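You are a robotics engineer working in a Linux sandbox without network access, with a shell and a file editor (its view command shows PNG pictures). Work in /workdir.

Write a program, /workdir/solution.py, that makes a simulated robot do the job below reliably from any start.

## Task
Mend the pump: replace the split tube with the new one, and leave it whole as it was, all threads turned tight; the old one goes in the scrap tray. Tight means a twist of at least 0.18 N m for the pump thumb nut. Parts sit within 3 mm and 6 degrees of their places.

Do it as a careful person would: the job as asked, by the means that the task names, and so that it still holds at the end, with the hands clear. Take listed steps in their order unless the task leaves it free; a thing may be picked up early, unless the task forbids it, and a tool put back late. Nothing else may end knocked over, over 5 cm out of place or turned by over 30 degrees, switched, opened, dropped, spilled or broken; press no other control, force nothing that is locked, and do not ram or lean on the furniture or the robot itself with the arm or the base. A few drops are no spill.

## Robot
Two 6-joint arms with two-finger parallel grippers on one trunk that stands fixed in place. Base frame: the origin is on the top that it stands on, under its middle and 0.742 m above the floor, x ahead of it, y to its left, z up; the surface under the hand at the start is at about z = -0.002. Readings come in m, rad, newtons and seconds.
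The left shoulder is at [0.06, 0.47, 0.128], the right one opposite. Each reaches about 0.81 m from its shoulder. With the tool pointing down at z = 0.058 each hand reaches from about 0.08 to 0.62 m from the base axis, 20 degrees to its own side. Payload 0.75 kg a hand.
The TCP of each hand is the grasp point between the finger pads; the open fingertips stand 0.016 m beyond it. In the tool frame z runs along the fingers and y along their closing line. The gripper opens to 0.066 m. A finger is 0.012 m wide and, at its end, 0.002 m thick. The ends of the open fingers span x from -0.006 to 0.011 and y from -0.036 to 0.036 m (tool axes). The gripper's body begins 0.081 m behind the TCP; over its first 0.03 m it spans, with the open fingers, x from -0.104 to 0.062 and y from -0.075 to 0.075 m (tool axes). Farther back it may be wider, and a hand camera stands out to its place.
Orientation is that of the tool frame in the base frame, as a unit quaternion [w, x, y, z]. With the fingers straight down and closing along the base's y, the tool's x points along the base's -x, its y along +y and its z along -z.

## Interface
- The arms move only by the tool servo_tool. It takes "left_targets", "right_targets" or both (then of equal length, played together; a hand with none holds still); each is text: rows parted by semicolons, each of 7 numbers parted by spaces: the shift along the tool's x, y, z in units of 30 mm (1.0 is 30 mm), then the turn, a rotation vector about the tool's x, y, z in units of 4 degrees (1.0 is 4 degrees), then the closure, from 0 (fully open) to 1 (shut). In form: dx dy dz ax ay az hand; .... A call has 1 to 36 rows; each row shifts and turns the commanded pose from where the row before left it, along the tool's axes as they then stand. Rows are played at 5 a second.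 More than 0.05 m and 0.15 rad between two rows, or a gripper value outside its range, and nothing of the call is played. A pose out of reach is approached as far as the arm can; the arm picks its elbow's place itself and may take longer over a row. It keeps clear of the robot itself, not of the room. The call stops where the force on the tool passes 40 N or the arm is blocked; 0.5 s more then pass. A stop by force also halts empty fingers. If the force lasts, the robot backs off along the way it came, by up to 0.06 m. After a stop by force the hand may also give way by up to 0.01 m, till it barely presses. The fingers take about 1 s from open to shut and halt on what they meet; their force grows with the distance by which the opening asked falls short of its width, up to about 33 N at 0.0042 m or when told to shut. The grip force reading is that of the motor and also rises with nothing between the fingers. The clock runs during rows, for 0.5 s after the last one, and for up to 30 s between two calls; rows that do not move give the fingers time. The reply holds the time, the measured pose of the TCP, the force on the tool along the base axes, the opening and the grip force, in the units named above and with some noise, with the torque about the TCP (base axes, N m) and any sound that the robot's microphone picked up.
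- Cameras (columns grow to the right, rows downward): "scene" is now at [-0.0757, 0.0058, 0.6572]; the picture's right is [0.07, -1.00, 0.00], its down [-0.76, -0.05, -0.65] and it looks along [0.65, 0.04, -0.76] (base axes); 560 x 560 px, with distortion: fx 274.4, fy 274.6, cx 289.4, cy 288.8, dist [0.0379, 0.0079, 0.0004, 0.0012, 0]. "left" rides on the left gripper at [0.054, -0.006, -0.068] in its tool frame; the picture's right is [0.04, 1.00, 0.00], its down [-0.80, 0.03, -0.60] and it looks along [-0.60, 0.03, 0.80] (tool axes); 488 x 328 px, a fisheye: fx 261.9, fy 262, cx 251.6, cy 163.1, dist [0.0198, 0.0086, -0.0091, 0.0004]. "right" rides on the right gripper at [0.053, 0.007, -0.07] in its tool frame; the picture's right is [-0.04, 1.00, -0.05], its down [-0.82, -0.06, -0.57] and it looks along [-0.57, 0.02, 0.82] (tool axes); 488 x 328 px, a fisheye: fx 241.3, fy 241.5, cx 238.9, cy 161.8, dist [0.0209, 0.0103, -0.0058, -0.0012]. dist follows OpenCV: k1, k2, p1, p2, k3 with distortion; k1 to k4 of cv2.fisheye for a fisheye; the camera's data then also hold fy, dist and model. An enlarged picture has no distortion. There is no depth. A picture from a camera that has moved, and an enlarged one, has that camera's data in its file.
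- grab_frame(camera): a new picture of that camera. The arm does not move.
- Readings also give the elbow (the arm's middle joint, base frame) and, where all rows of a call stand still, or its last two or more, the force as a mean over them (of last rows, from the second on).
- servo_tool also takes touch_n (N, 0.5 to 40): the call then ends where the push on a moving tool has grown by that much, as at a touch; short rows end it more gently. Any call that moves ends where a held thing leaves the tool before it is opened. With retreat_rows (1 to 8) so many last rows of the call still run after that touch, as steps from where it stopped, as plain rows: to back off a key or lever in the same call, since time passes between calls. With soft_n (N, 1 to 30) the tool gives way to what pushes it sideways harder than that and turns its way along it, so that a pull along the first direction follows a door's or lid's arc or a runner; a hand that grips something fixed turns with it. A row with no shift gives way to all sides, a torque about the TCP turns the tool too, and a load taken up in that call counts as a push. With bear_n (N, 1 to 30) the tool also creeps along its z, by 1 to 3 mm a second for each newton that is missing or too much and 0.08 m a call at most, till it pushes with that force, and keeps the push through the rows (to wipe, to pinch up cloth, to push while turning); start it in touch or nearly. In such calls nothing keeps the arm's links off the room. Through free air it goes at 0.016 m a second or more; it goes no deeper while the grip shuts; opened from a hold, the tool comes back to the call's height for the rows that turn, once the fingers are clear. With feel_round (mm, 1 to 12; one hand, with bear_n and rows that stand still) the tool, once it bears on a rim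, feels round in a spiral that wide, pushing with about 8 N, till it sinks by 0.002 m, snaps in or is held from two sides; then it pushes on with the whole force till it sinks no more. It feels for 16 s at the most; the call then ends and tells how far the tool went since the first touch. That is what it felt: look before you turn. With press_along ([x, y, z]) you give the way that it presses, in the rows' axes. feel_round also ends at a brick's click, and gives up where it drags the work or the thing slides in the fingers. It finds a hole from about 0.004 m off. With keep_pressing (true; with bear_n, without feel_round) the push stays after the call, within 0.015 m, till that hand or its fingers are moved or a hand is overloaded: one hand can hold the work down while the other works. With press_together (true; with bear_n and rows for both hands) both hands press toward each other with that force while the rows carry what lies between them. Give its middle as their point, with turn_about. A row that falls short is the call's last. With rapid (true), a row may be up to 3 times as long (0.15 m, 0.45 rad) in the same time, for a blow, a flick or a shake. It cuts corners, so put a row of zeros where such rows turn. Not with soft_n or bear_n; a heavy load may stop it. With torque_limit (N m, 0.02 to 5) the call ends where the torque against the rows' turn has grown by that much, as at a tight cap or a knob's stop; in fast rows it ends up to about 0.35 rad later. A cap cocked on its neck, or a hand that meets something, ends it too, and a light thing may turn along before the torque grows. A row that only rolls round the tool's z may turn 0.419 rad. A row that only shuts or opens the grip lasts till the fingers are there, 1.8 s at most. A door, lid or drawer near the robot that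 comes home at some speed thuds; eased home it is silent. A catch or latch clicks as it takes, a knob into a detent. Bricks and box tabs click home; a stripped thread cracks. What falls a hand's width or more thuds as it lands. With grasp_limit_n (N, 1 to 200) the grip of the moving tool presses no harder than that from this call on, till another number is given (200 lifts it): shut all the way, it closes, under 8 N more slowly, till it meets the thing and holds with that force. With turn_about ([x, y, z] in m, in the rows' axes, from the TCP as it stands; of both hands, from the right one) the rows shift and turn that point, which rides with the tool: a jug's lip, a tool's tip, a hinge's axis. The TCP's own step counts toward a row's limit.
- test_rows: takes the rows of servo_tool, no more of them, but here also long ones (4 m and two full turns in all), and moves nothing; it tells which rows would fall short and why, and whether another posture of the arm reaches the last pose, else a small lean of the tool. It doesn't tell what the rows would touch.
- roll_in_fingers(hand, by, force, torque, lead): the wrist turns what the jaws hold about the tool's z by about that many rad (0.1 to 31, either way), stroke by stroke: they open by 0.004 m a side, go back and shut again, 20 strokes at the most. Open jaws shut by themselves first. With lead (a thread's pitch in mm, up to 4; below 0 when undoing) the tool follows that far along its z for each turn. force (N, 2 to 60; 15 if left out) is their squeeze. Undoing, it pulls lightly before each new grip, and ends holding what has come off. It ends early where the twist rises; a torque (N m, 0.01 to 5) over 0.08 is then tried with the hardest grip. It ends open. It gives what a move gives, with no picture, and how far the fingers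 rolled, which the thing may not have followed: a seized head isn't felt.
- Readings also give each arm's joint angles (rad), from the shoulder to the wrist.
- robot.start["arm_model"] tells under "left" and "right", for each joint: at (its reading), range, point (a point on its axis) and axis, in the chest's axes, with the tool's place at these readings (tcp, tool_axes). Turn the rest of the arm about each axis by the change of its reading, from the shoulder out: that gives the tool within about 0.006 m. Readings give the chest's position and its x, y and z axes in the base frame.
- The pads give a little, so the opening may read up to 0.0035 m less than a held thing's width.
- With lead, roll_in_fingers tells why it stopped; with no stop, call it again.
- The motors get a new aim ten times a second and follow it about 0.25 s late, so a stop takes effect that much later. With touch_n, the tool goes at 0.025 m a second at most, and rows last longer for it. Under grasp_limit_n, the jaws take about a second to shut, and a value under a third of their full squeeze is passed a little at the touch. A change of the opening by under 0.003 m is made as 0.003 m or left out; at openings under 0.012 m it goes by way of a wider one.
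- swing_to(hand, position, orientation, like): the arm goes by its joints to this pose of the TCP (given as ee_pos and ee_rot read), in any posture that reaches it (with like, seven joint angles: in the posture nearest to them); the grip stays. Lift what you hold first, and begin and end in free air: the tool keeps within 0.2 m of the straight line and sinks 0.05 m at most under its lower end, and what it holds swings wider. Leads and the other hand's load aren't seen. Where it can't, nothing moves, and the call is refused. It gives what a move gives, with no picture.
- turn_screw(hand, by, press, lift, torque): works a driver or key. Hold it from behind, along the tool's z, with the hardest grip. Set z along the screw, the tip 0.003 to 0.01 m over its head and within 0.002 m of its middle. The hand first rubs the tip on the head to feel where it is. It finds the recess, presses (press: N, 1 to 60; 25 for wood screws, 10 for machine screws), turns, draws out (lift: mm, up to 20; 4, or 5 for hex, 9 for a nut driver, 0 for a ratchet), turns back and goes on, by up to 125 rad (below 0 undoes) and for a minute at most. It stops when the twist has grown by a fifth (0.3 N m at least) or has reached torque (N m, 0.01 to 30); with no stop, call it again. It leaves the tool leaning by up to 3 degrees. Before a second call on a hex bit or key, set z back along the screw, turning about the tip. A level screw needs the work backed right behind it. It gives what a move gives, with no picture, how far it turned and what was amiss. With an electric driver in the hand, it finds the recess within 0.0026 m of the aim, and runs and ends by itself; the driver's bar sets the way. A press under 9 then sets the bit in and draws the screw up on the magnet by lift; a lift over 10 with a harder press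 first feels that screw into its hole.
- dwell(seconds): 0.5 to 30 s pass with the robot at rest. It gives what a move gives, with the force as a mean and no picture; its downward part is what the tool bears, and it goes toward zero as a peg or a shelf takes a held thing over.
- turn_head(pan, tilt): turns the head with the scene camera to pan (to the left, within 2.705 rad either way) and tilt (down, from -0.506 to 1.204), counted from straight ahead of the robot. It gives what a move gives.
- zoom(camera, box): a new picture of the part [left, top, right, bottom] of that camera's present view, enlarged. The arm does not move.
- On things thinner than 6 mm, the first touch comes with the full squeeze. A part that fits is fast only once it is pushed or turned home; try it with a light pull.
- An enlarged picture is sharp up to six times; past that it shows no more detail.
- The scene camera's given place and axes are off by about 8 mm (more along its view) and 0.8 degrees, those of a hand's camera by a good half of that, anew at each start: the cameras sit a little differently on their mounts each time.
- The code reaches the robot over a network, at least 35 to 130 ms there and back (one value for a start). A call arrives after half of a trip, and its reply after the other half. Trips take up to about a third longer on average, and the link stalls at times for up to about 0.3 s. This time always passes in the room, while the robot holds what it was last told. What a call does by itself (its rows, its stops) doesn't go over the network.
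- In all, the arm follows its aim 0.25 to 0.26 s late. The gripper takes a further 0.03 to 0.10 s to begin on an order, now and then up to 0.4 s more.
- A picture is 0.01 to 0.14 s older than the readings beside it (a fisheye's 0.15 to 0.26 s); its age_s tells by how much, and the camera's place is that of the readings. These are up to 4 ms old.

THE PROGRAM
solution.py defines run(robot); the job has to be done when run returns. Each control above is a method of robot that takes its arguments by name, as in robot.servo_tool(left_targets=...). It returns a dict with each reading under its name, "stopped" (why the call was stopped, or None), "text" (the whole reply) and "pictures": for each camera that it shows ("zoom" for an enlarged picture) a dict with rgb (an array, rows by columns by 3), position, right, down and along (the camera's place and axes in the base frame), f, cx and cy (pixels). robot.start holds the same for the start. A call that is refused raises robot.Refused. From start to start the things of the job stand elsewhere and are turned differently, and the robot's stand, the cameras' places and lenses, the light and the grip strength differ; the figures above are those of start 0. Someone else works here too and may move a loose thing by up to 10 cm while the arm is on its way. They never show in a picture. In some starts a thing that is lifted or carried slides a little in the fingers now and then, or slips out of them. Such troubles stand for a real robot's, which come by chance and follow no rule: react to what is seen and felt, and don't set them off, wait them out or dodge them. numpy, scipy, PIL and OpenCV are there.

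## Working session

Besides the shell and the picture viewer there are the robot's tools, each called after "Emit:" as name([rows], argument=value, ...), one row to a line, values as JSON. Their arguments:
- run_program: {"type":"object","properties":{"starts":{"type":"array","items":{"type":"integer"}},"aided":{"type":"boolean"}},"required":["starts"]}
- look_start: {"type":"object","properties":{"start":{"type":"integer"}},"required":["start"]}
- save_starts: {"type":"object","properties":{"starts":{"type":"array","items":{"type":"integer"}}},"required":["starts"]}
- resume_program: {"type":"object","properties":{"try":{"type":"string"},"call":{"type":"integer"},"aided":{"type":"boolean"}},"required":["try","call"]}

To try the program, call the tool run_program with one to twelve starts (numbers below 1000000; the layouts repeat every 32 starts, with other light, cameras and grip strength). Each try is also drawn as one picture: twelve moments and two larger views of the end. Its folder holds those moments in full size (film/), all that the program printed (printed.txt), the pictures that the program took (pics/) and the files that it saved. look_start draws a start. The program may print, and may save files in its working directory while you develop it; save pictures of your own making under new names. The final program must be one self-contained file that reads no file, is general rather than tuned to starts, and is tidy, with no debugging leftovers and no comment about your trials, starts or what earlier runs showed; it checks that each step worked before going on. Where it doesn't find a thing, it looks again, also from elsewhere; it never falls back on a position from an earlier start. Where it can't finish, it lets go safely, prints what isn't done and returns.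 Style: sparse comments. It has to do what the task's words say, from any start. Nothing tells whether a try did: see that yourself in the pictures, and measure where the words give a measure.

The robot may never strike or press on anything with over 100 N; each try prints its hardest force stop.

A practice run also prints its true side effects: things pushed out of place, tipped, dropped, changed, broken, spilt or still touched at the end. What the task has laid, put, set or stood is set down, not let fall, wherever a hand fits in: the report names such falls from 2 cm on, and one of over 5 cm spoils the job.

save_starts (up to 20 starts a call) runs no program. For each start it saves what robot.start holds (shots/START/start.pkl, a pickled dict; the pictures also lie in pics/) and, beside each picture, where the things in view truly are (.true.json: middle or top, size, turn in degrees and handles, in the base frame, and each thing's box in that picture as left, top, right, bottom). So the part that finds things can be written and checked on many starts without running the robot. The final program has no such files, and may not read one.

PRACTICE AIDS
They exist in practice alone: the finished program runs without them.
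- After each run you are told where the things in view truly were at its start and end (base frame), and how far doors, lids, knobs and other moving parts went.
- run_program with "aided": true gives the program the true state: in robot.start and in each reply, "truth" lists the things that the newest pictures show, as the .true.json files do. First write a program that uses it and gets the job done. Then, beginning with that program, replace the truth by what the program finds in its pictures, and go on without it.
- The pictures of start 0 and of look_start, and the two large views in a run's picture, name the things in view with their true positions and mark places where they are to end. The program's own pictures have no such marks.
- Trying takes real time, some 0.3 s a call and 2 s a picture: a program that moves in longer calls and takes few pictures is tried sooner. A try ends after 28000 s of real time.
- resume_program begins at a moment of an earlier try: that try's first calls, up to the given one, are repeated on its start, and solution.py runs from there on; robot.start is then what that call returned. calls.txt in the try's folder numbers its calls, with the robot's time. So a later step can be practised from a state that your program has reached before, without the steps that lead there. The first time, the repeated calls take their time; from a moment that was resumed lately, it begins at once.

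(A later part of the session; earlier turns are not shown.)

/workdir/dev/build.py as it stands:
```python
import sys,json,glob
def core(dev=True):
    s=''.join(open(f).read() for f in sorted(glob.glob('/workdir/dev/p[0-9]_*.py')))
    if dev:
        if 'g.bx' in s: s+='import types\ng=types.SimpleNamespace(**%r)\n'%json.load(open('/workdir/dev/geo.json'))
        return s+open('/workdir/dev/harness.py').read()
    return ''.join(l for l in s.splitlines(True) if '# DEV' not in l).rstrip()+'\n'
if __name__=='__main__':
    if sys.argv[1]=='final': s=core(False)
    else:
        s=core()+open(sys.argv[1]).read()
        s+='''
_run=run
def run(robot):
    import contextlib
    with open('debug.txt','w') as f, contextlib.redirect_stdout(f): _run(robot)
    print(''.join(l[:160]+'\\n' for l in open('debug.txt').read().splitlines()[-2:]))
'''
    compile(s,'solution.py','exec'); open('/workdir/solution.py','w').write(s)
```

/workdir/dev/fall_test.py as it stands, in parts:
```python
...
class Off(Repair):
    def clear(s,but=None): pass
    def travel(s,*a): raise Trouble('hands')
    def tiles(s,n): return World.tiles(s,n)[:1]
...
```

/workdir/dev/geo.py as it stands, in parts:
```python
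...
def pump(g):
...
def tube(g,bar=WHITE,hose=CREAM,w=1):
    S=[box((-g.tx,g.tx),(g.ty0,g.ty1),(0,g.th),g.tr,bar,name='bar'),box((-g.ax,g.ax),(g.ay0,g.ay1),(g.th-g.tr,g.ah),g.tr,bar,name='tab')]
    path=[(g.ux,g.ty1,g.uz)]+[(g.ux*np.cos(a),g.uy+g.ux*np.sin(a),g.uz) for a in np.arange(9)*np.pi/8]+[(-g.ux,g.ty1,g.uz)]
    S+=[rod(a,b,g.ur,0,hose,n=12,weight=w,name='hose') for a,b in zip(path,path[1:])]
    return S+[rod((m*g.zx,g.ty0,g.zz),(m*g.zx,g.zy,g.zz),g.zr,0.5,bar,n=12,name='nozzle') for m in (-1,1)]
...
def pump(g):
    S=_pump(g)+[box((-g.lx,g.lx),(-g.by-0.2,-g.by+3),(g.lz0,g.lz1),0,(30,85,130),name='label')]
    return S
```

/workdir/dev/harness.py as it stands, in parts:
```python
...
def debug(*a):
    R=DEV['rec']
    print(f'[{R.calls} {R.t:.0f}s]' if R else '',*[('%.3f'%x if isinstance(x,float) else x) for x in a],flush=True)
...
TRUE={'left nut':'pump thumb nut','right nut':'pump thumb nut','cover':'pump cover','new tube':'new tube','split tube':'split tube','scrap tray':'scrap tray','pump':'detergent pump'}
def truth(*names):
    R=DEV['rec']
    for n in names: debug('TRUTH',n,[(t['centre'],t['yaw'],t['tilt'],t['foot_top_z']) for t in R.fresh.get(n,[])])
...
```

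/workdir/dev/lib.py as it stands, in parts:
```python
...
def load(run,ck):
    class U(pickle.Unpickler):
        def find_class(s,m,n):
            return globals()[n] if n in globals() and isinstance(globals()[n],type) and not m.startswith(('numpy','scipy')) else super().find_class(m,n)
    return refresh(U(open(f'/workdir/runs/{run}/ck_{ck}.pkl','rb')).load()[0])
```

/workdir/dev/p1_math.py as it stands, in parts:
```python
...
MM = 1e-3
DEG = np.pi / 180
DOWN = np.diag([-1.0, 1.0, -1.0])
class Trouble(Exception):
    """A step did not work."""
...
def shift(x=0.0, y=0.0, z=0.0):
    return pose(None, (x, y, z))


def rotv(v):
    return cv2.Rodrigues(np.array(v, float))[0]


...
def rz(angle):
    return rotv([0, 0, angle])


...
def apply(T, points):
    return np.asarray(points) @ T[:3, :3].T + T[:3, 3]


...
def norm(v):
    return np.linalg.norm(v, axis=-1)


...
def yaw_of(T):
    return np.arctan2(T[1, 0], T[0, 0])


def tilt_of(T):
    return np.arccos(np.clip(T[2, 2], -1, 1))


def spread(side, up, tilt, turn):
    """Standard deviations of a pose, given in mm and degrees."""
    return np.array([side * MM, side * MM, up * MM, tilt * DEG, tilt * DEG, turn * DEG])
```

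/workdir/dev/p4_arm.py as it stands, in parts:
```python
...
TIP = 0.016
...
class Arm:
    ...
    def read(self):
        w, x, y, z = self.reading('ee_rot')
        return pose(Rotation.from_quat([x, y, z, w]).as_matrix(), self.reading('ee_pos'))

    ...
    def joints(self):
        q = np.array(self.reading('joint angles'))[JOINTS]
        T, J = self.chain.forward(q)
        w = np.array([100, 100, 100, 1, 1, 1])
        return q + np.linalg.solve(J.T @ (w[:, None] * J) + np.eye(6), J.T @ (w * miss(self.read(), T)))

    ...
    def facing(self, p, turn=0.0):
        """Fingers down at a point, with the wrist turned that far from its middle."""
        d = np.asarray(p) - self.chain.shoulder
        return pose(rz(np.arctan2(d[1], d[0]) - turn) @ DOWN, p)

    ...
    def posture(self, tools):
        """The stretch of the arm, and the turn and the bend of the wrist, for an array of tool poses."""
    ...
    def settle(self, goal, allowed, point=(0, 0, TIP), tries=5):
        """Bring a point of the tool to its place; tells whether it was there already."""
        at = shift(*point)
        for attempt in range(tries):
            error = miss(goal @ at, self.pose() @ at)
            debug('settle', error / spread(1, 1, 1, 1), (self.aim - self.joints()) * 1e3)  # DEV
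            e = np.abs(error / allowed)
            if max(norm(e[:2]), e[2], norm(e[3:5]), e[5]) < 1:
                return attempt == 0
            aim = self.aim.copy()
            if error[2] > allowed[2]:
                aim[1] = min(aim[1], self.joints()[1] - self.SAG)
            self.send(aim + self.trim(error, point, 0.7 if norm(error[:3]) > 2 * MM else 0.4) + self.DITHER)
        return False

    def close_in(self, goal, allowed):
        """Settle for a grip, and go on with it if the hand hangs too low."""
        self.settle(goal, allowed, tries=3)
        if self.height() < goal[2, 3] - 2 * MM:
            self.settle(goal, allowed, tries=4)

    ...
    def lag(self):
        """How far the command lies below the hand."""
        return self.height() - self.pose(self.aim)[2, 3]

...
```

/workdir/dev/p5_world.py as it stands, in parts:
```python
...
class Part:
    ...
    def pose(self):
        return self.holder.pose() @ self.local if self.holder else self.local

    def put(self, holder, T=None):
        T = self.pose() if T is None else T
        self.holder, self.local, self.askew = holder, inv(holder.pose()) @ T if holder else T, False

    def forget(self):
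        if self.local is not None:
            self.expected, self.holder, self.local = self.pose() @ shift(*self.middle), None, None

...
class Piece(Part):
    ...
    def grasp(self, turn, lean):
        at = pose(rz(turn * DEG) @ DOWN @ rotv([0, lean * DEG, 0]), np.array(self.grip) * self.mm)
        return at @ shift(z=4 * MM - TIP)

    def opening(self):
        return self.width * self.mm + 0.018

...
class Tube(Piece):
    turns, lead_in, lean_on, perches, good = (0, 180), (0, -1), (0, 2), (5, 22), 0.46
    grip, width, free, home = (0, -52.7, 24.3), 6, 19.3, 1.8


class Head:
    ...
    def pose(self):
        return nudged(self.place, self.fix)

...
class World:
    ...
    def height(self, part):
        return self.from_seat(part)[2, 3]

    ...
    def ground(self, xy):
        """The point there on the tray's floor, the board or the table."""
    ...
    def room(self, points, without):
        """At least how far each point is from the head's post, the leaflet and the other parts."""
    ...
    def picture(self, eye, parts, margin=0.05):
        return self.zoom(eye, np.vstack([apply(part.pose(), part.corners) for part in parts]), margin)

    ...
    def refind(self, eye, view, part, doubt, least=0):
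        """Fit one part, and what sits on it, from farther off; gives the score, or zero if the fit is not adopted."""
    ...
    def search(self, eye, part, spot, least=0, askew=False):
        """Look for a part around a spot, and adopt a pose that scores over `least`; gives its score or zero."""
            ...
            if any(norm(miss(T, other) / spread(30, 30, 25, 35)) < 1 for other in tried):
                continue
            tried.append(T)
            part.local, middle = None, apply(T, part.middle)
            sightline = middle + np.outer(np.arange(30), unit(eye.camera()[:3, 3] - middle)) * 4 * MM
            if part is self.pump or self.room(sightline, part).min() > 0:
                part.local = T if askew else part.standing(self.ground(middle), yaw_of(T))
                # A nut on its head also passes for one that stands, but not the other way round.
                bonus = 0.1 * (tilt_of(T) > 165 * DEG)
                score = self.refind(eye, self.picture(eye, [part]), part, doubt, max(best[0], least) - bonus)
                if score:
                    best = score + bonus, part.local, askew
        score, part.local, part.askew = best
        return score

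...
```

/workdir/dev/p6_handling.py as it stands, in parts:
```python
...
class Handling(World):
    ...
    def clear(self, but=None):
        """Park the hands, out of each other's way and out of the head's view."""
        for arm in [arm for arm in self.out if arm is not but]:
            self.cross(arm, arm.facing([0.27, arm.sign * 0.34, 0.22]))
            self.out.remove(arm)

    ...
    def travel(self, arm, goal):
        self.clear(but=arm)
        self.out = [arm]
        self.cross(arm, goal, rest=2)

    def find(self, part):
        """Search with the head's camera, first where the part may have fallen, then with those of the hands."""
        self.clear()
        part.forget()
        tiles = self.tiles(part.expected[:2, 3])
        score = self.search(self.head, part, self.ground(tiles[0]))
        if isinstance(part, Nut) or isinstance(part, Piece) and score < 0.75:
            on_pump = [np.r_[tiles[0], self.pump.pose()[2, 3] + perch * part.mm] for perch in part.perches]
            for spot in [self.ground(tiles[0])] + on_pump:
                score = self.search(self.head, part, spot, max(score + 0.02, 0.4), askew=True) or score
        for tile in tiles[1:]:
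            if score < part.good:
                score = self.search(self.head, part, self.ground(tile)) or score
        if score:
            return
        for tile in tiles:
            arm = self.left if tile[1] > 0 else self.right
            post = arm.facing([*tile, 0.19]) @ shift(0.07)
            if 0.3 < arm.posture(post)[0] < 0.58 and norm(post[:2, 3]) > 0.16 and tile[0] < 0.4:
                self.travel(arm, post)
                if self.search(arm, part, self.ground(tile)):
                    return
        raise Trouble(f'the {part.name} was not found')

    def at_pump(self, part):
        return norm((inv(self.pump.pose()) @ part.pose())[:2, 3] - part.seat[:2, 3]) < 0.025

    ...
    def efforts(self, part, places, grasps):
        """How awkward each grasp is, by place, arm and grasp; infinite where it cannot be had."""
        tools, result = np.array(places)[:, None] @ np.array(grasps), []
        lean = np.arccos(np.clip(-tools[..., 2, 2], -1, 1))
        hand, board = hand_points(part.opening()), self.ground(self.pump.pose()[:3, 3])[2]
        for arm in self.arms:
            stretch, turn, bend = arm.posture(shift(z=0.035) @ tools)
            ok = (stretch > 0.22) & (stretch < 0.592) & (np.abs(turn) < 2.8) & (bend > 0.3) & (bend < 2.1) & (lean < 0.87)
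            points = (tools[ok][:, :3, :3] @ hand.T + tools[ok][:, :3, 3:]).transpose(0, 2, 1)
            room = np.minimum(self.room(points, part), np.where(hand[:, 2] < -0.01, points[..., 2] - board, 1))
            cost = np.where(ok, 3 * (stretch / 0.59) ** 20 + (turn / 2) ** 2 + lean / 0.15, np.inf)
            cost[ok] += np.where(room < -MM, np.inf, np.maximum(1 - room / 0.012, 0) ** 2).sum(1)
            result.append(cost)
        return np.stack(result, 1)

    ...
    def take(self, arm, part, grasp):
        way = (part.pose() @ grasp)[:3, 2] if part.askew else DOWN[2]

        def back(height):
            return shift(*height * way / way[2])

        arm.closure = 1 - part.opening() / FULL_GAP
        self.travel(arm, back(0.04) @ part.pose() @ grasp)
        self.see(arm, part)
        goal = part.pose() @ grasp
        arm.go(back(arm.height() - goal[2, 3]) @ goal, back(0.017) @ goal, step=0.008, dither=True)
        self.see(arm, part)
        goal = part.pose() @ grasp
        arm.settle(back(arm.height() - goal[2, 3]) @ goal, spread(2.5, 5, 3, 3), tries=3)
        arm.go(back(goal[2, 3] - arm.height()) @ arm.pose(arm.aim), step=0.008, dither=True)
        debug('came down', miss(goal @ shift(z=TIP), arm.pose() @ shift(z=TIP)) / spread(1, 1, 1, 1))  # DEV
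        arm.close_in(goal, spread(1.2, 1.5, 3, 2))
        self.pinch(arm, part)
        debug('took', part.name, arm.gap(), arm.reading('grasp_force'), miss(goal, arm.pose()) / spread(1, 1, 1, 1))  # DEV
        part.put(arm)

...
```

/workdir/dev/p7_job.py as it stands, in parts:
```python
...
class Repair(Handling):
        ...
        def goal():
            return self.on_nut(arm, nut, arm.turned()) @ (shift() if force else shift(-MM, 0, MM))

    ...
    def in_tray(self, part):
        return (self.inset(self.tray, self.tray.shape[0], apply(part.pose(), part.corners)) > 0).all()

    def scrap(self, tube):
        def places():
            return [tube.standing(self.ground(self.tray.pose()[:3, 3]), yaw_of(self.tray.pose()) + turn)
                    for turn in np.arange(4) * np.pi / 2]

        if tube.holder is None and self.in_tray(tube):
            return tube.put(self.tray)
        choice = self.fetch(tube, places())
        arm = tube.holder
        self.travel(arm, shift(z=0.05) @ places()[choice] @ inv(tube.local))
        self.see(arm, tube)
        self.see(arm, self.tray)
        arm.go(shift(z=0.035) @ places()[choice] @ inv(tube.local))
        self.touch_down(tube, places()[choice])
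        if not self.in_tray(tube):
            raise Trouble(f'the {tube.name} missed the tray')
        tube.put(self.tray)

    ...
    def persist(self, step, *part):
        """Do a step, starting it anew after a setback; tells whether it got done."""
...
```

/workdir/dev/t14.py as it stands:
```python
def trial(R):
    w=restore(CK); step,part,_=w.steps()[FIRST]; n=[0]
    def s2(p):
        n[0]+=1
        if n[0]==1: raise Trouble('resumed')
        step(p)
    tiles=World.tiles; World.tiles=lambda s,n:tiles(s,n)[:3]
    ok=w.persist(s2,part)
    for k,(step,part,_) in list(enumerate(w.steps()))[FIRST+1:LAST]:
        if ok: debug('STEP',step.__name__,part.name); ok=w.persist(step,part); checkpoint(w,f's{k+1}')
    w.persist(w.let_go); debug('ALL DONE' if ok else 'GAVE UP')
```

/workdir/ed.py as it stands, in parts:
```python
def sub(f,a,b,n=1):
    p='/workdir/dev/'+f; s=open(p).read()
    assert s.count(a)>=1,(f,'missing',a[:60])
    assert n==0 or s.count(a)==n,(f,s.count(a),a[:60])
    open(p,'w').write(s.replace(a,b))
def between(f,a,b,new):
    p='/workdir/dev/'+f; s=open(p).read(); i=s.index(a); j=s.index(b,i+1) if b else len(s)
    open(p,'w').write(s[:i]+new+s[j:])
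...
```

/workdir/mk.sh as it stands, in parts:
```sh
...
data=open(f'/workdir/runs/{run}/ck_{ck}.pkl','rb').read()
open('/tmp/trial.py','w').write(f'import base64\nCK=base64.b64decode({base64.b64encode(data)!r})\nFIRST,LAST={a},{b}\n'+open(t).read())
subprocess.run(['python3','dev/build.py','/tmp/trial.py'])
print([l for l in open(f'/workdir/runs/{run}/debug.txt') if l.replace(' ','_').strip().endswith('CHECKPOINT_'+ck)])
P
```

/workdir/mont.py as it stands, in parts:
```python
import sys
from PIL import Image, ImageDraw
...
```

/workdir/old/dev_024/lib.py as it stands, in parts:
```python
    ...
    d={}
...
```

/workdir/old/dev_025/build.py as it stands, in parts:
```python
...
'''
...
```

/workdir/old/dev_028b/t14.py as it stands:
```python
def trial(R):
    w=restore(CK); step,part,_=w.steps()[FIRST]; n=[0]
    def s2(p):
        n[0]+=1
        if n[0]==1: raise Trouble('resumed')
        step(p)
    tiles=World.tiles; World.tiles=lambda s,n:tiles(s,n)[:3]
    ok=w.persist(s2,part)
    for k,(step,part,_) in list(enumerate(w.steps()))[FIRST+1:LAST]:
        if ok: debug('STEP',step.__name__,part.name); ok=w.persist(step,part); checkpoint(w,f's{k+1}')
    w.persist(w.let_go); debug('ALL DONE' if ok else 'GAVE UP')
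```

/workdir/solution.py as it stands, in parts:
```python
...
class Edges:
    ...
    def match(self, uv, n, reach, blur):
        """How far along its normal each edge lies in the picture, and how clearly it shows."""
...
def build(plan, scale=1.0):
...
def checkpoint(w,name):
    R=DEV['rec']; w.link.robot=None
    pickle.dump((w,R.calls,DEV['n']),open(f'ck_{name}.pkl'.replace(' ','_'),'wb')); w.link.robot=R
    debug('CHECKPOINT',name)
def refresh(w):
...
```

```bash
cd /workdir; export OMP_NUM_THREADS=1; python3 dev/fall_test.py 031
```

```text
1 160 split tube: NOT FOUND scores [0.31, 0.28, 0.26, 0.22] cpu 10
2 162 cover: True err [ 5. -1. 29.] yaw -83/-83 tilt 14/14 scores [0.84, 0.82, 0.81, 0.72] cpu 5
3 162 split tube: True err [ 2. -0.  1.] yaw -98/-98 tilt 8/9 scores [0.87, 0.84, 0.82, 0.8] cpu 8
6 162 left nut: True err [ 2. -1.  4.] yaw 177/-109 tilt 180/180 scores [0.85, 0.84, 0.84, 0.83] cpu 13
7 162 right nut: True err [ 4. -1. -1.] yaw 106/92 tilt 28/90 scores [0.73, 0.71, 0.7, 0.69] cpu 12
8 163 cover: False err [ 6. -2. -4.] yaw -93/-91 tilt 0/8 scores [0.73, 0.66, 0.66, 0.64] cpu 5
11 163 cover: NOT FOUND scores [0.35, 0.34, 0.33, 0.31] cpu 5
13 165 split tube: NOT FOUND scores [0.3, 0.3, 0.24, 0.23] cpu 10
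14 166 cover: NOT FOUND scores [0.36, 0.35, 0.33, 0.32] cpu 5
17 169 new tube: True err [-7. -1.  7.] yaw -77/-77 tilt 3/3 scores [0.85, 0.81] cpu 8
24 170 cover: False err [-2. -8. -5.] yaw -88/-88 tilt 0/8 scores [0.76] cpu 1
25 170 left nut: True err [-1. -8.  2.] yaw -12/-177 tilt 179/180 scores [0.9, 0.89, 0.87, 0.87] cpu 13
32 173 right nut: True err [ 8.  1. -0.] yaw 117/-49 tilt 21/22 scores [0.81, 0.8, 0.8, 0.76] cpu 13
```

View /tmp/m.png

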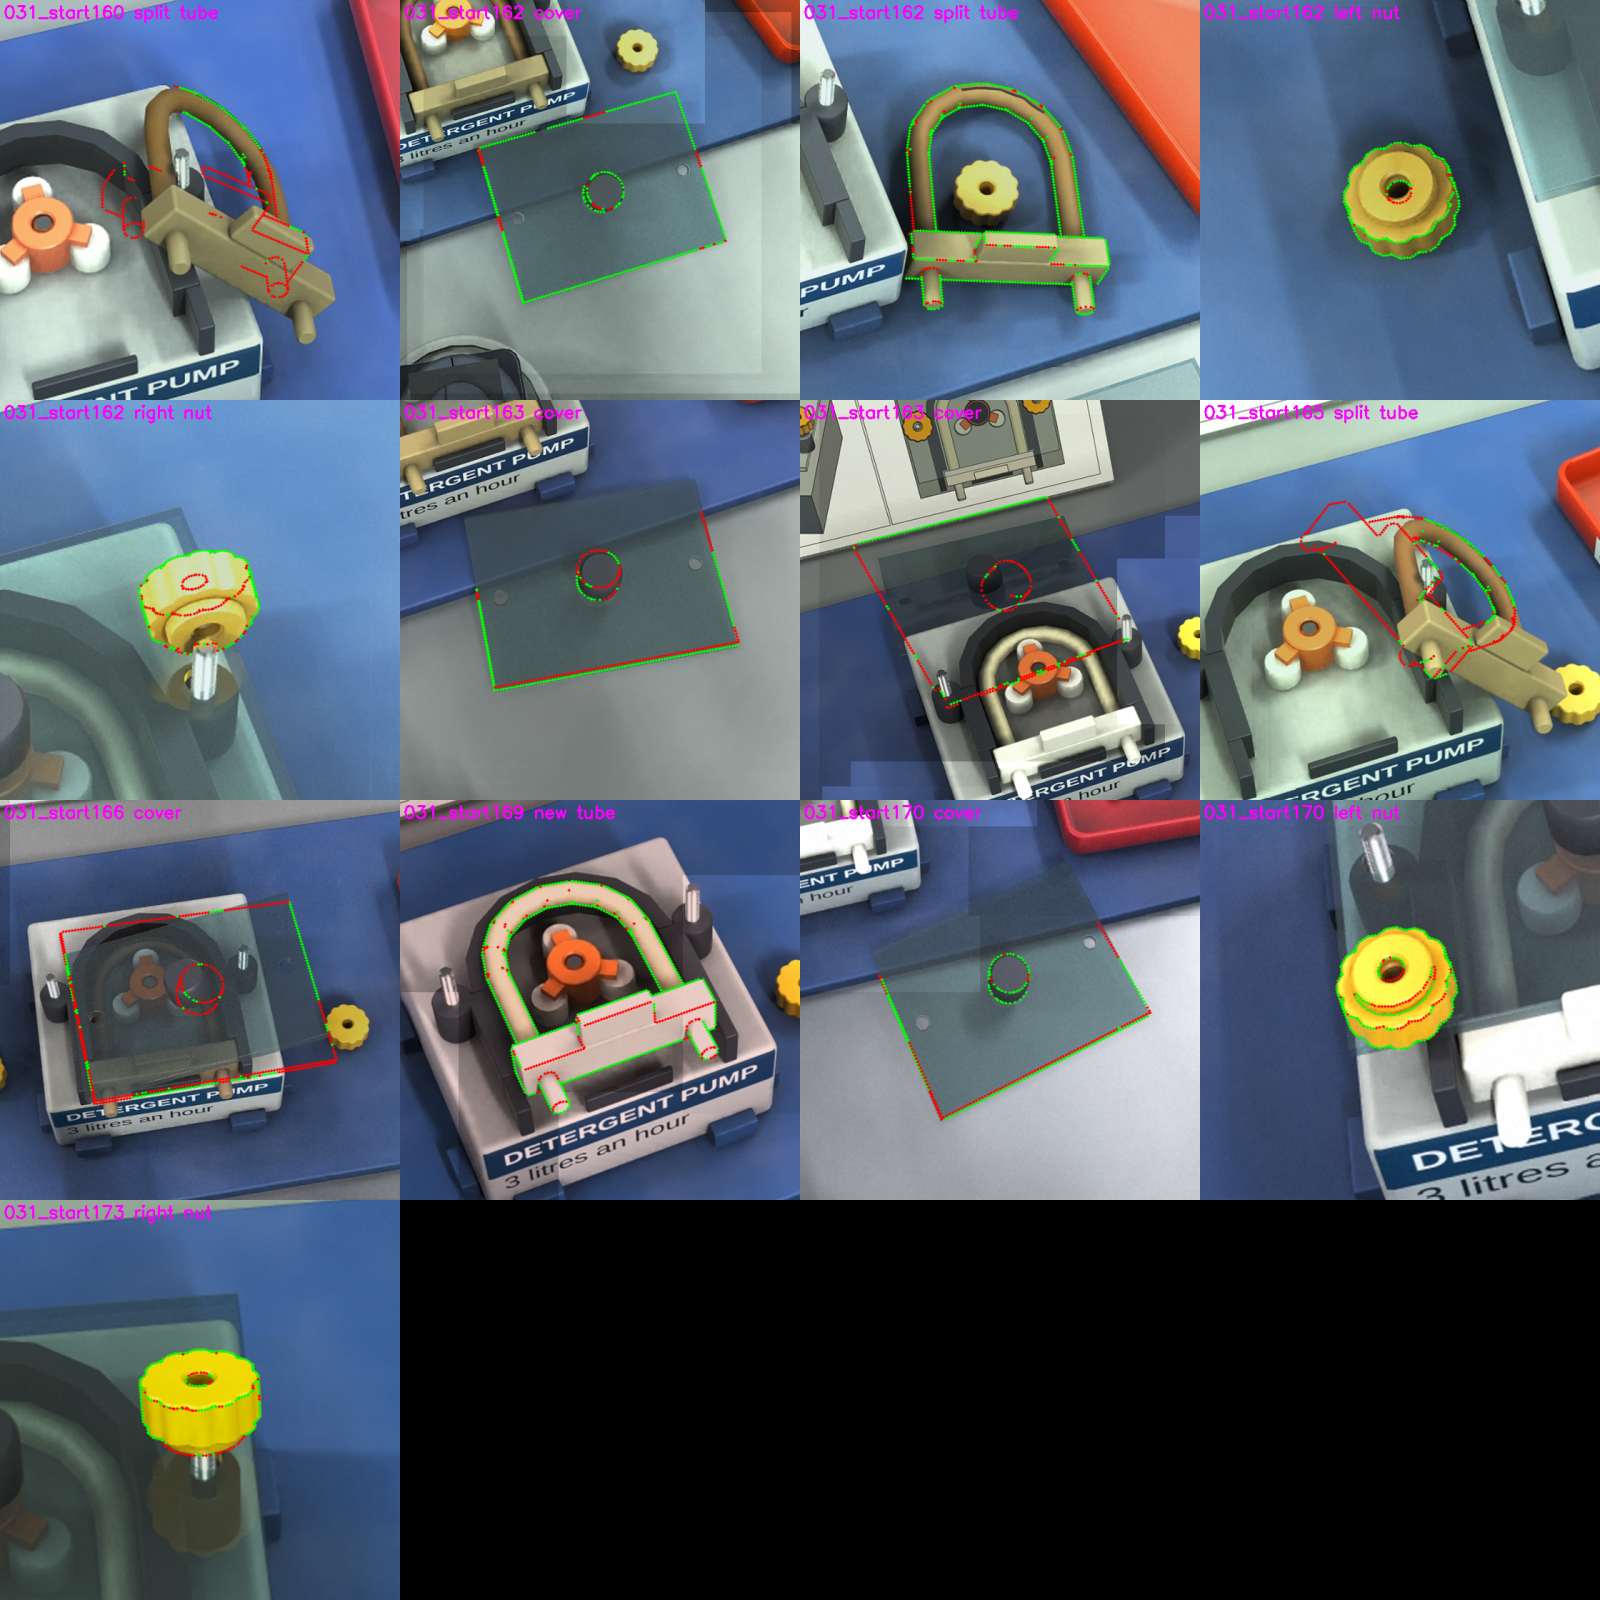

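```bash
cd /workdir; cat > ctx.sh <<'E'
#!/bin/bash
# ctx.sh run pattern before after [nth]
f=/workdir/runs/$1/debug.txt; n=$(grep -n "$2" $f | sed -n "${5:-1}p" | cut -d: -f1); sed -n "$((n-$3)),$((n+$4))p" $f | grep -v "ERR\|REPLY\|CHECKP" | sed 's/  */ /g; s/\([0-9]\)\. /\1 /g; s/-0 /0 /g'| cut -c1-${W:-150}
E
chmod +x ctx.sh; ./ctx.sh 031_start163 "force on the tool" 10 0; echo; ./ctx.sh 031_start170 "force on the tool" 10 0; echo; ./ctx.sh 031_start162 "split tube is not where" 12 0;  echo; ./ctx.sh 031_start162 "left nut is not where" 6 0; python3 mv.py 031_start162 | cut -c1-700
```

```text
[235 385s] fit 119 right 0.60 cam [ 0.1 -0.1 -0.9 0 0 0 ] cover 0.60 [-1.6 -1.3 0 0 0 0.9]
[235 385s] fit 120 right 0.59 cam [ 0 0 -1.2 0 0 0 ] cover 0.59 [-1.6 -1.4 0 0 0 0.9]
[237 388s] fit 121 right 0.53 cam [0 0 -0.8 0 0 0 ] cover 0.53 [-0.2 0 0 0 0 0 ]
[237 388s] fit 122 right 0.52 cam [ 0 0 -1.3 0 0 0 ] cover 0.52 [-0.2 0.1 0.1 0 0 0 ]
[237 388s] settle [-4 -2.3 0 -0.6 0.5 0.2] [ 5.4 3.2 9.6 5.5 -1 -1.7]
[238 390s] settle [-1.1 0.3 1.9 0.2 -0.4 0.1] [ 5.5 -1.7 9.4 6.4 -3 -3.4]
[239 393s] came down [-1.3 -2 -4.6 -0.2 0 0 ]
[239 393s] settle [-1.3 -2 -4.6 -0.2 0 0 ] [ 2 6.6 15.1 11.6 -7.7 -6.8]
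[240 394s] settle [ 1.1 -1.5 -4.4 0 -0.4 -0.1] [-0.5 14.2 15 7.8 -9.9 -5.2]
[241 396s] settle [ 1.1 -1.5 -4.3 0.1 -0.2 0 ] [ -2.1 21.8 14.9 5 -10.5 -5.9]
[243 399s] STOPPED servo_tool stopped in row 1 (right hand): the force on the tool passed its limit at 40 N (the readings are from after the stop); th

[684 1148s] plan right nut right cost 1.986 grasp 0 to [ 280 -147 83.]
[686 1168s] fit 323 right 0.95 cam [ 0.3 -0.2 3.2 0 0 0 ] right nut 0.95 [ 2 3.1 -0.1 0 0 0.3]
[688 1171s] fit 324 right 0.95 cam [ 0 -0.1 3.2 0 0 0 ] right nut 0.95 [ 0.8 0.1 -0.1 0 0 -0.3]
[688 1171s] settle [-2.8 0.4 0 -0.8 0.3 -0.2] [ 9.3 9.9 2.4 -6.9 1 11.9]
[689 1173s] settle [ 0.4 1.2 1.1 -0.4 -0.4 0 ] [ 6.7 7.4 1.9 -3.2 -4.3 6.3]
[690 1176s] came down [ -4.8 -3.9 -16.3 -2.1 1 0.3]
[690 1176s] settle [ -4.8 -3.9 -16.3 -2.1 1 0.3] [ 9.1 43.1 15.4 -3.6 -14.2 3.6]
[691 1177s] STOPPED servo_tool stopped in row 3 (right hand): the force on the tool passed its limit at 40 N (the readings are from after the stop); t

[247 415s] lower 1.939 lag 3.858 xy [ 82.3 -164.3] F [-0.6, 1.7, 6.7]
[248 416s] lower 0.588 lag 6.269 xy [ 82.4 -163.6] F [-1.2, -1.7, 14.1]
[248 416s] touched cover [ 2 1.6 -2.7]
[253 421s] fit 122 right 0.98 cam [0 0 -0.4 0.4 -0.3 0 ] cover 0.98 [-0.1 0.3 0 -0.1 -0.1 0 ]
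[253 421s] STEP scrap split tube
[253 421s] plan split tube right cost 0.179 grasp 9 to [ 291.9 -302.6 16.9]
[255 424s] fit 123 right 0.46 cam [ 0.3 -0.7 0.1 0 0 -0.1] pump 0.69 [-0.2 0 0 0 0 0.1] split tube 0.14 [ 0.1 -0.1 -0.3 0 0 0 ]
[255 424s] fit 124 right 0.50 cam [ 0.2 -0.7 0.1 0 0 -0.1] pump 0.69 [-0.2 0 0 0 0 0.1] split tube 0.24 [ 0.5 0 -1.6 0 -0.1 -0.1]
[255 424s] fit 125 right 0.31 cam [0 0 0.1 0 0 0 ] split tube 0.31 [ 0.8 -0.4 -0.3 -0.2 0 0.1]
[255 424s] fit 126 right 0.46 cam [ 0.3 -0.7 0.1 0 0 -0.1] pump 0.69 [-0.2 0 0 0 0 0.1] split tube 0.14 [ 0.1 -0.1 -0.3 0 0 0 ]
[255 424s] fit 127 right 0.50 cam [ 0.2 -0.7 0.1 0 0 -0.1] pump 0.69 [-0.2 0 0 0 0 0.1] split tube 0.24 [ 0.5 0 -1.6 0 -0.1 -0.1]
Setback: the split tube is not where it was.

[561 787s] plan left nut left cost 1.500 grasp 90 to [223.2 21.3 87.4]
[563 807s] fit 293 left 0.00 cam [0 0 0 0 0 0.] left nut 0.00 [0 0 0 0 0 0.]
[563 807s] fit 294 left 0.00 cam [0 0 0 0 0 0.] left nut 0.00 [0 0 0 0 0 0.]
[563 807s] fit 295 left 0.00 cam [0 0 0 0 0 0.] left nut 0.00 [0 0 0 0 0 0.]
Setback: the left nut is not where it was.
031_start162 ['206 pump cover [-33, -9, -108] dyaw -2 tilt 14', '241 split tube [1, -1, 10] dyaw 8 tilt 15', '296 split tube [-32, -12, -112] dyaw 12 tilt 9', '358 new tube [2, -5, -113] dyaw -1 tilt 0', '429 pump cover [1, -1, -117] dyaw 1 tilt 0', '490 pump thumb nut [1, 25, -115] dyaw -207 tilt 180', '562 pump thumb nut [50, 0, 0] dyaw -5 tilt 0']
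```

```bash
cd /workdir; ./ctx.sh 031_start170 "force on the tool" 0 75 | grep "plan\|came\|took\|fit.* right 0"; ls runs/031_start170/pics | grep "^6\(8[89]\|9[01]\)"; python3 - <<'E'
import pickle,cv2,numpy as np
L=[x for x in pickle.load(open('runs/031_start170/log.pkl','rb')) if x[0]!='fit']
print([ (i,list(L[i][2].get('pictures',{}))) for i in range(686,692)])
E
python3 mont.py /tmp/m.png 2 0.5 runs/031_start170/fits/323.jpg runs/031_start170/fits/324.jpg
```

```text
[713 1182s] plan right nut right cost 1.822 grasp 0 to [ 282.5 -145.1 83 ]
[715 1202s] fit 353 right 0.96 cam [ 0.3 -0.2 2.8 -0.1 0 0 ] right nut 0.96 [ 2.3 2.8 0 0 0 0.3]
[717 1205s] fit 354 right 0.95 cam [ 0.1 0 3.4 0 0 0 ] right nut 0.95 [ 0.1 0.6 -0.1 0 0 -0.1]
[719 1210s] came down [-5.5 3.4 -3.4 -0.3 0.1 1.3]
[723 1217s] took right nut 0.024 33.500 [-3.6 2.9 1.8 -0.3 -0.5 0.5]
[726 1219s] fit 355 right 0.14 cam [ 0 0 0 0 0 0.] right nut 0.14 [-0.2 -0.3 0 -0.1 0.1 0.2]
[726 1219s] fit 356 right 0.84 cam [0 0 0 0 0 0.] right nut 0.84 [ 3 -3.5 0 -0.2 -0.4 0.9]
[726 1219s] fit 357 right 0.83 cam [0 0 0 0 0 0.] right nut 0.83 [ 1.5 -3.1 0 -0.2 -0.3 -13.9]
[728 1224s] fit 358 right 0.79 cam [ 1.1 -0.8 0.6 -0.3 0 -0.1] pump 0.81 [-0.2 -0.3 0 0 0 -0.1] right nut 0.73 [ 0 0 0 0.1 -0.1 0.2]
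[728 1224s] fit 359 right 0.79 cam [ 1.1 -0.8 0.6 -0.3 0 -0.1] pump 0.81 [-0.2 -0.3 0 0 0 -0.1] right nut 0.73 [ 0 0 0 0 -0.1 0.2]
[730 1227s] fit 360 right 0.79 cam [ 1 -0.9 0.8 -0.3 0 -0.1] pump 0.78 [-0.2 -0.3 0 0 0 0 ] right nut 0.81 [0 0 0 0 -0.2 0.2]
[730 1227s] fit 361 right 0.79 cam [ 1 -0.9 0.8 -0.3 0 -0.1] pump 0.78 [-0.2 -0.3 0 0 0 0 ] right nut 0.80 [0 0 0 0 -0.2 0.4]
[(686, ['zoom']), (687, []), (688, ['zoom']), (689, []), (690, []), (691, [])]
```

View /tmp/m.png

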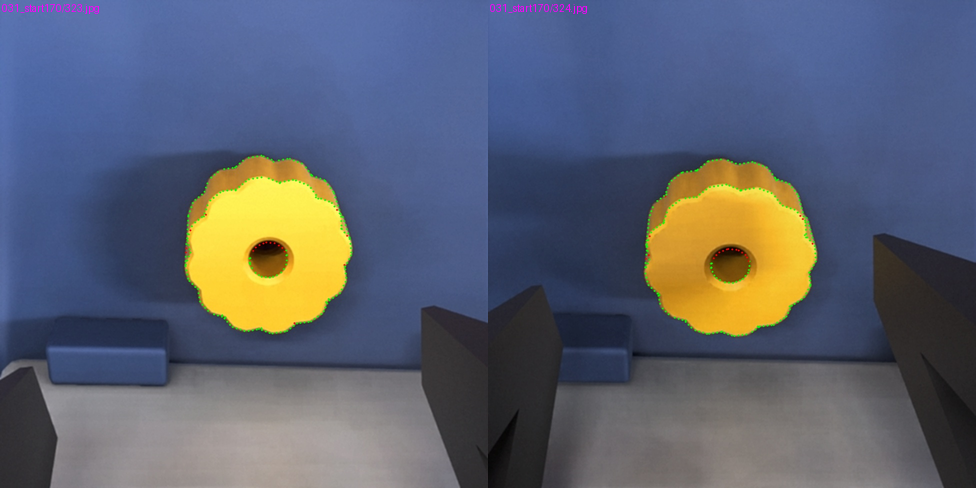

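```bash
cd /workdir; export OMP_NUM_THREADS=1; cat ed.py; cp -r dev old/dev_031; cat > /tmp/e.py <<'E'
from ed import *
s=open(H).read()
a=s.index("    def find(self, part):"); b=s.index("    def at_pump(self, part):")
s=s[:a]+'''    def hover(self, xy):
        """Bring a hand's camera over a spot; gives that arm, if one gets there."""
        for arm in sorted(self.arms, key=lambda arm: norm(arm.chain.shoulder[:2] - xy)):
            post = arm.facing([*xy, 0.17]) @ shift(0.06)
            if 0.28 < arm.posture(post)[0] < 0.58 and norm(post[:2, 3]) > 0.16 and post[0, 3] < 0.38:
                self.travel(arm, post)
                return arm
        return None

    def search_around(self, eye, part, xy, score=0):
        """Search a spot for a part that stands there or has fallen there; gives the best score so far."""
        score = self.search(eye, part, self.ground(xy), max(score, part.good)) or score
        if isinstance(part, Nut) or isinstance(part, Piece) and score < 0.8:
            top = self.pump.pose()[:3, 3]
            perches = [np.r_[xy, top[2] + perch * part.mm] for perch in part.perches if norm(xy - top[:2]) < 0.13]
            for spot in [self.ground(xy)] + perches:
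                score = self.search(eye, part, spot, max(score + 0.02, 0.42), askew=True) or score
        return score

    def find(self, part):
        """Search with the head's camera, first where the part was last, then with those of the hands."""
        self.clear()
        part.forget()
        tiles = self.tiles(part.expected[:2, 3])
        score = self.search_around(self.head, part, tiles[0])
        for tile in tiles[1:]:
            if score < part.good:
                score = self.search(self.head, part, self.ground(tile)) or score
        if score:
            xy = apply(part.pose(), part.middle)[:2]
            arm = part.askew and self.hover(xy)
            if arm:
                score = self.refind(arm, self.picture(arm, [part], 0.15), part, spread(12, 12, 5, 5), 0.4)
                if score < 0.75:
                    self.search_around(arm, part, xy, score)
            return
        for k, tile in enumerate(tiles):
            arm = self.hover(tile)
            if arm and (self.search_around(arm, part, tile) if k < 7 else self.search(arm, part, self.ground(tile))):
                return
        raise Trouble(f'the {part.name} was not found')

'''+s[b:]
open(H,'w').write(s)
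sub(H,"""            room = np.minimum(self.room(points, part), np.where(hand[:, 2] < -0.01, points[..., 2] - board, 1))
""","""            room = self.room(points, part)
            room[:, upper] = np.minimum(room - 4 * MM, points[..., 2] - board)[:, upper]
""")
sub(H,"""self.ground(self.pump.pose()[:3, 3])[2]
""","""self.ground(self.pump.pose()[:3, 3])[2]
        upper = hand[:, 2] < -0.01
""")
sub(H,"""        arm.close_in(goal, spread(1.2, 1.5, 3, 2))
""","""        if arm.height() > goal[2, 3] + 0.009:
            raise Trouble(f'the hand does not get down to the {part.name}')
        arm.close_in(goal, spread(1.2, 1.5, 3, 2))
""")
sub(A,"""                aim[1] = min(aim[1], self.joints()[1] - self.SAG)
""","""                aim[1] = min(aim[1], self.joints()[1] - self.SAG)
            elif self.lag() > 0.009:
                error[2] = 0
""")
sub(W,"""    turns, lead_in, lean_on, perches, good = (0, 180), (0, -1), (0, 2), (5, 22), 0.46
""","""    turns, lead_in, lean_on, good = (0, 180), (0, -1), (0, 2), 0.46
    tilts, perches = (0, 15, 30, 45), (-22, 5, 22)
""")
sub(J,"""        if tube.holder is None and self.in_tray(tube):
            return tube.put(self.tray)
""","")
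E
PYTHONPATH=. python3 /tmp/e.py; grep -h "came down" runs/029*/debug.txt runs/031*/debug.txt | sed 's/.*down \[//; s/\]//' | awk '{print $3}' | sort -n | awk '{a[NR]=$1} END{for(i=1;i<=8;i++)printf a[i]" "; print "...",a[NR],NR}'; python3 dev/plan_test.py
```

```text
def sub(f,a,b,n=1):
    p='/workdir/dev/'+f; s=open(p).read()
    assert s.count(a)>=1,(f,'missing',a[:60])
    assert n==0 or s.count(a)==n,(f,s.count(a),a[:60])
    open(p,'w').write(s.replace(a,b))
def between(f,a,b,new):
    p='/workdir/dev/'+f; s=open(p).read(); i=s.index(a); j=s.index(b,i+1) if b else len(s)
    open(p,'w').write(s[:i]+new+s[j:])
M,V,S,A,W,H,J='p1_math.py p2_vision.py p3_shapes.py p4_arm.py p5_world.py p6_handling.py p7_job.py'.split()
-16.3 -5.1 -4.6 -4.6 -3.7 -3.4 -3.3 -3.2 ... 2.7 178
16 [(('cover', '1'), 400), (('left nut', '1'), 125), (('left nut', '2'), 3), (('new tube', '1'), 377), (('new tube', '2'), 23), (('right nut', '1'), 126), (('right nut', '2'), 2)] max cpu 3.8Traceback (most recent call last):
  File "/tmp/e.py", line 2, in <module>
    s=open(H).read()
      ~~~~^^^
FileNotFoundError: [Errno 2] No such file or directory: 'p6_handling.py'
```

```bash
cd /workdir; export OMP_NUM_THREADS=1; python3 - <<'E'
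s=open('/tmp/e.py').read().replace("open(H","open('dev/'+H")
i=s.index('sub(J,')
s=s[:i]+'''sub(J,"""        if tube.holder is None and self.in_tray(tube):
""","""        if self.in_tray(tube) and np.isinf(self.efforts(tube, [tube.pose()], tube.grasps())).all():
""")
between(W,"    def grasp(self, turn, lean):","    def opening(self):","""    def grasps(self):
        axes = [rz(turn * DEG) @ DOWN @ rotv([0, lean * DEG, 0]) for turn in self.turns for lean in self.leans]
        return [pose(R, np.array(self.grip) * self.mm) @ shift(z=4 * MM - TIP) for R in axes]

""")
sub(H,"grasps = [part.grasp(turn, lean) for turn in part.turns for lean in part.leans]","grasps = part.grasps()")
'''
open('/tmp/e.py','w').write(s)
E
PYTHONPATH=. python3 /tmp/e.py; grep -n "\.grasp(" dev/p[1-7]*.py; python3 dev/plan_test.py
sed -i "s/    def travel(s,\*a): raise Trouble('hands')/    def hover(s,*a): return None/" dev/fall_test.py; python3 dev/fall_test.py 031,028 | cut -c1-110
```

```text
16 [(('cover', '1'), 400), (('left nut', '1'), 123), (('left nut', '2'), 5), (('new tube', '1'), 377), (('new tube', '2'), 23), (('right nut', '1'), 124), (('right nut', '2'), 4)] max cpu 3.6
1 160 split tube: True err [ 4.  3. -9.] yaw -97/-98 tilt 45/45 scores [0.84, 0.83, 0.76, 0.74] cpu 23
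2 162 cover: True err [ 5. -1. 29.] yaw -83/-83 tilt 14/14 scores [0.84, 0.82, 0.81, 0.72] cpu 6
3 162 split tube: True err [ 2. -0.  1.] yaw -98/-98 tilt 8/9 scores [0.87, 0.84, 0.83, 0.83] cpu 21
6 162 left nut: True err [ 2. -1.  4.] yaw 177/-109 tilt 180/180 scores [0.85, 0.84, 0.84, 0.83] cpu 14
7 162 right nut: True err [ 4. -1. -1.] yaw 106/92 tilt 28/90 scores [0.73, 0.71, 0.7, 0.69] cpu 13
8 163 cover: False err [ 6. -2. -4.] yaw -93/-91 tilt 0/8 scores [0.73, 0.66, 0.66, 0.64] cpu 6
11 163 cover: NOT FOUND scores [0.35, 0.34, 0.33, 0.31] cpu 6
13 165 split tube: True err [ 1. -1. -9.] yaw -101/-101 tilt 45/45 scores [0.81, 0.8, 0.75, 0.42] cpu 25
14 166 cover: NOT FOUND scores [0.36, 0.35, 0.33, 0.32] cpu 6
17 169 new tube: True err [-7. -1.  7.] yaw -77/-77 tilt 3/3 scores [0.85, 0.81, 0.47, 0.31] cpu 20
24 170 cover: True err [-3. -7. 17.] yaw -89/-88 tilt 9/8 scores [0.9, 0.9, 0.76, 0.42] cpu 5
25 170 left nut: True err [-1. -8.  2.] yaw -12/-177 tilt 179/180 scores [0.9, 0.89, 0.87, 0.87] cpu 13
32 173 right nut: True err [ 8.  1. -0.] yaw 117/-49 tilt 21/22 scores [0.81, 0.8, 0.8, 0.76] cpu 13
36 100 cover: True err [ 0. -0.  7.] yaw -94/-94 tilt 24/23 scores [0.84, 0.45, 0.34, 0.31] cpu 5
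39 104 new tube: True err [-1.  0. -8.] yaw -133/-133 tilt 27/27 scores [0.88, 0.81, 0.8, 0.8] cpu 22
40 104 cover: True err [0. 0. 5.] yaw -74/-75 tilt 7/7 scores [0.78, 0.43, 0.37, 0.36] cpu 5
42 104 right nut: True err [0. 0. 5.] yaw 108/-89 tilt 56/57 scores [0.8, 0.77, 0.48, 0.44] cpu 12
44 107 split tube: True err [ 3. -0.  7.] yaw -95/-95 tilt 15/15 scores [0.64, 0.63, 0.27, 0.26] cpu 20
46 96 split tube: True err [ 7.  2. -7.] yaw -97/-97 tilt 44/44 scores [0.82, 0.81, 0.8, 0.73] cpu 21
48 97 split tube: True err [-3.  2.  1.] yaw -104/-104 tilt 22/23 scores [0.88, 0.37, 0.32, 0.29] cpu 6
49 97 new tube: True err [-5.  2.  5.] yaw -96/-96 tilt 2/3 scores [0.88, 0.85, 0.19] cpu 18
50 97 cover: True err [-4.  2.  3.] yaw -96/-97 tilt 8/7 scores [0.96, 0.94, 0.85, 0.5] cpu 5
52 97 right nut: True err [-2.  2.  4.] yaw -117/18 tilt 180/180 scores [0.92, 0.92, 0.91, 0.9] cpu 13
54 99 split tube: True err [ 5. -3.  0.] yaw -83/-82 tilt 12/12 scores [0.65, 0.64, 0.62, 0.33] cpu 20
```

```bash
cd /workdir; export OMP_NUM_THREADS=1; cat > /tmp/e.py <<'E'
from ed import *
between(H,"        if score:\n            xy = apply","        for k, tile in enumerate(tiles):","""        if score:
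            if part.askew or isinstance(part, Piece) and score < 0.8:
                self.look_closer(part)
            return
""")
sub(H,"    def find(self, part):",'''    def look_closer(self, part):
        xy = apply(part.pose(), part.middle)[:2]
        arm = self.hover(xy)
        if arm:
            score = self.refind(arm, self.picture(arm, [part], 0.15), part, spread(12, 12, 5, 5), 0.4)
            part.askew = True
            if score < 0.75:
                self.search_around(arm, part, xy, score)

    def find(self, part):''')
sub(H,"max(score + 0.02, 0.42)","max(score + 0.04, 0.42)")
sub(W,"bonus = 0.1 *","bonus = 0.12 *")
E
PYTHONPATH=. python3 /tmp/e.py; for f in runs/02[3459]*/debug.txt runs/031*/debug.txt; do sed '/STEP/q' $f | grep "scene.*new tube" | awk '{print $6}' | sort -n | tail -1; done | sort -n | tr '\n' ' '; echo; for s in 160 162 163 165 166; do echo $s $(grep -A40 " DROP " runs/031_start$s/debug.txt | grep -o "DROP [a-z]* [a-z]*\|trouble[0-9]*" | tr '\n' ' '); done; sed -i 's/tiles(s,n)\[:3\]/tiles(s,n)[:7]/' dev/t14.py
python3 - <<'E'
s=open('/workdir/dev/t14.py').read()
s=s.replace("    ok=w.persist(s2,part)","""    find=Handling.find
    def find2(s,p):
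        try: find(s,p)
        except Trouble: raise RuntimeError('NOT FOUND '+p.name)
        debug('FOUND',p.name,p.askew,apply(p.pose(),p.middle)*1e3,'yaw %.0f tilt %.0f'%(yaw_of(p.pose())/DEG,tilt_of(p.pose())/DEG)); truth(TRUE[p.name])
    Handling.find=find2
    ok=w.persist(s2,part)""")
open('/workdir/dev/t14.py','w').write(s)
E
```

```text
0.82 0.82 0.84 0.84 0.84 0.84 0.84 0.84 0.85 0.85 0.85 0.85 0.86 0.86 0.87 0.87 0.88 0.89 0.89 0.89 0.89 0.90 0.90 0.90 0.90 0.90 0.90 0.90 0.91 0.91 0.91 0.91 0.91 0.91 0.91 0.92 0.93 0.93 0.93 0.94 0.94 0.94 0.94 0.94 0.95 
160 DROP cover at trouble230 DROP split tube trouble281
162 DROP cover at trouble209 DROP split tube trouble299 DROP new tube trouble361 DROP cover at trouble432 DROP left nut trouble493 DROP right nut trouble718
163 DROP cover at trouble212 DROP split tube trouble300 DROP new tube trouble326 DROP cover at trouble424
165 DROP cover at trouble215 DROP split tube trouble265
166 DROP cover at trouble213
```

```bash
cd /workdir; cat > mk2.py <<'E'
# mk2.py run:ck:first ... : one resume program for several checkpoints
import sys,base64,subprocess,re,zlib
D={}
for a in sys.argv[1:]:
    run,ck,k=a.split(':'); l=[l for l in open(f'/workdir/runs/{run}/debug.txt') if l.strip().endswith('CHECKPOINT '+ck)][0]
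    D[int(re.match(r'\[\d+ (\d+)s',l).group(1))]=(base64.b64encode(zlib.compress(open(f'/workdir/runs/{run}/ck_{ck}.pkl','rb').read())),int(k))
t=open('/workdir/dev/t14.py').read().replace("def trial(R):\n","def trial(R):\n    CK,FIRST=CKS[min(CKS,key=lambda t:abs(t-R.start['time_s']))]; CK=zlib.decompress(base64.b64decode(CK)); LAST=FIRST+1\n")
open('/tmp/trial.py','w').write(f'import base64,zlib\nCKS={D!r}\n'+t)
subprocess.run(['python3','dev/build.py','/tmp/trial.py']); print(list(D))
E
python3 mk2.py 031_start160:trouble281:3 031_start162:trouble718:7 031_start163:trouble424:5 031_start166:trouble213:2; ls -la solution.py
```

```text
[474, 1137, 634, 396]
-rw-r--r-- 1 agent agent 7809164 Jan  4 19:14 solution.py
```

Emit:
resume_program(try="031_start166", call=213, aided=true)

```text
start 166: the program ran to its end; ended at 451 s after 73 calls; force stops 0; side effects: none; picture: runs/032_start166/film.png
truly, at the start (base frame, m): pump rotor middle [0.222, -0.003, 0.07], turned -85.0 degrees; new tube middle [0.201, 0.223, 0.025], turned -61.0 degrees; pump cover middle [0.217, -0.004, 0.09], turned -85.0 degrees; pump thumb nut middle [0.213, 0.049, 0.092], turned -85.0 degrees; pump thumb nut middle [0.222, -0.056, 0.092], turned -85.0 degrees; split tube middle [0.201, -0.005, 0.077], turned -85.0 degrees; scrap tray top [0.248, -0.248, 0.013], turned 95.0 degrees; detergent pump leaflet middle [0.512, -0.057, 0.131], turned -86.0 degrees; detergent pump middle [0.218, -0.004, 0.055], turned -85.0 degrees; scrap tray middle [0.248, -0.248, 0.022], turned 95.0 degrees; detergent pump board middle [0.237, -0.002, 0.009], turned -85.0 degrees
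truly, at the end (base frame, m): pump rotor middle [0.222, -0.003, 0.07], turned -85.0 degrees; new tube middle [0.201, 0.223, 0.025], turned -61.0 degrees; pump cover middle [0.063, -0.178, 0.008], turned -84.0 degrees; pump thumb nut middle [0.197, 0.1, 0.017], turned -10.0 degrees; pump thumb nut middle [0.21, -0.119, 0.017], turned 20.0 degrees; split tube middle [0.201, -0.005, 0.077], turned -85.0 degrees; scrap tray top [0.248, -0.248, 0.013], turned 95.0 degrees; scrap tray middle [0.248, -0.248, 0.022], turned 95.0 degrees; detergent pump middle [0.218, -0.003, 0.055], turned -85.0 degrees; detergent pump leaflet middle [0.512, -0.057, 0.131], turned -86.0 degrees; detergent pump board middle [0.237, -0.002, 0.009], turned -85.0 degrees
[286 451s] ALL DONE
[286 451s] real time 99 cpu 13
```

Emit:
resume_program(try="031_start160", call=281, aided=true)

```text
start 160: the program ran to its end; ended at 536 s after 59 calls; force stops 0; side effects: none; picture: runs/033_start160/film.png
truly, at the start (base frame, m): pump rotor middle [0.316, 0.022, 0.068], turned -77.0 degrees; new tube middle [0.317, 0.197, 0.024], turned -75.0 degrees; pump cover middle [0.312, 0.021, 0.088], turned -77.0 degrees; pump thumb nut middle [0.3, 0.071, 0.09], turned -77.0 degrees; pump thumb nut middle [0.324, -0.03, 0.091], turned 3.0 degrees; split tube middle [0.296, 0.017, 0.075], turned -77.0 degrees; scrap tray top [0.396, -0.193, 0.013], turned 95.0 degrees; detergent pump middle [0.312, 0.021, 0.053], turned -77.0 degrees; scrap tray middle [0.396, -0.193, 0.021], turned 95.0 degrees; detergent pump board middle [0.33, 0.025, 0.009], turned -77.0 degrees; detergent pump leaflet middle [0.597, 0.033, 0.13], turned -77.0 degrees
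truly, at the end (base frame, m): pump rotor middle [0.316, 0.021, 0.068], turned -77.0 degrees; new tube middle [0.317, 0.197, 0.024], turned -75.0 degrees; pump cover middle [0.12, 0.127, 0.007], turned -77.0 degrees; pump thumb nut middle [0.241, 0.114, 0.016], turned -2.0 degrees; pump thumb nut middle [0.198, -0.063, 0.005], turned 118.0 degrees; split tube middle [0.4, -0.188, 0.028], turned -85.0 degrees; scrap tray top [0.396, -0.193, 0.013], turned 95.0 degrees; scrap tray middle [0.396, -0.193, 0.021], turned 95.0 degrees; detergent pump middle [0.312, 0.02, 0.053], turned -77.0 degrees; detergent pump board middle [0.33, 0.025, 0.009], turned -77.0 degrees
[340 536s] ALL DONE
[340 536s] real time 100 cpu 21
```

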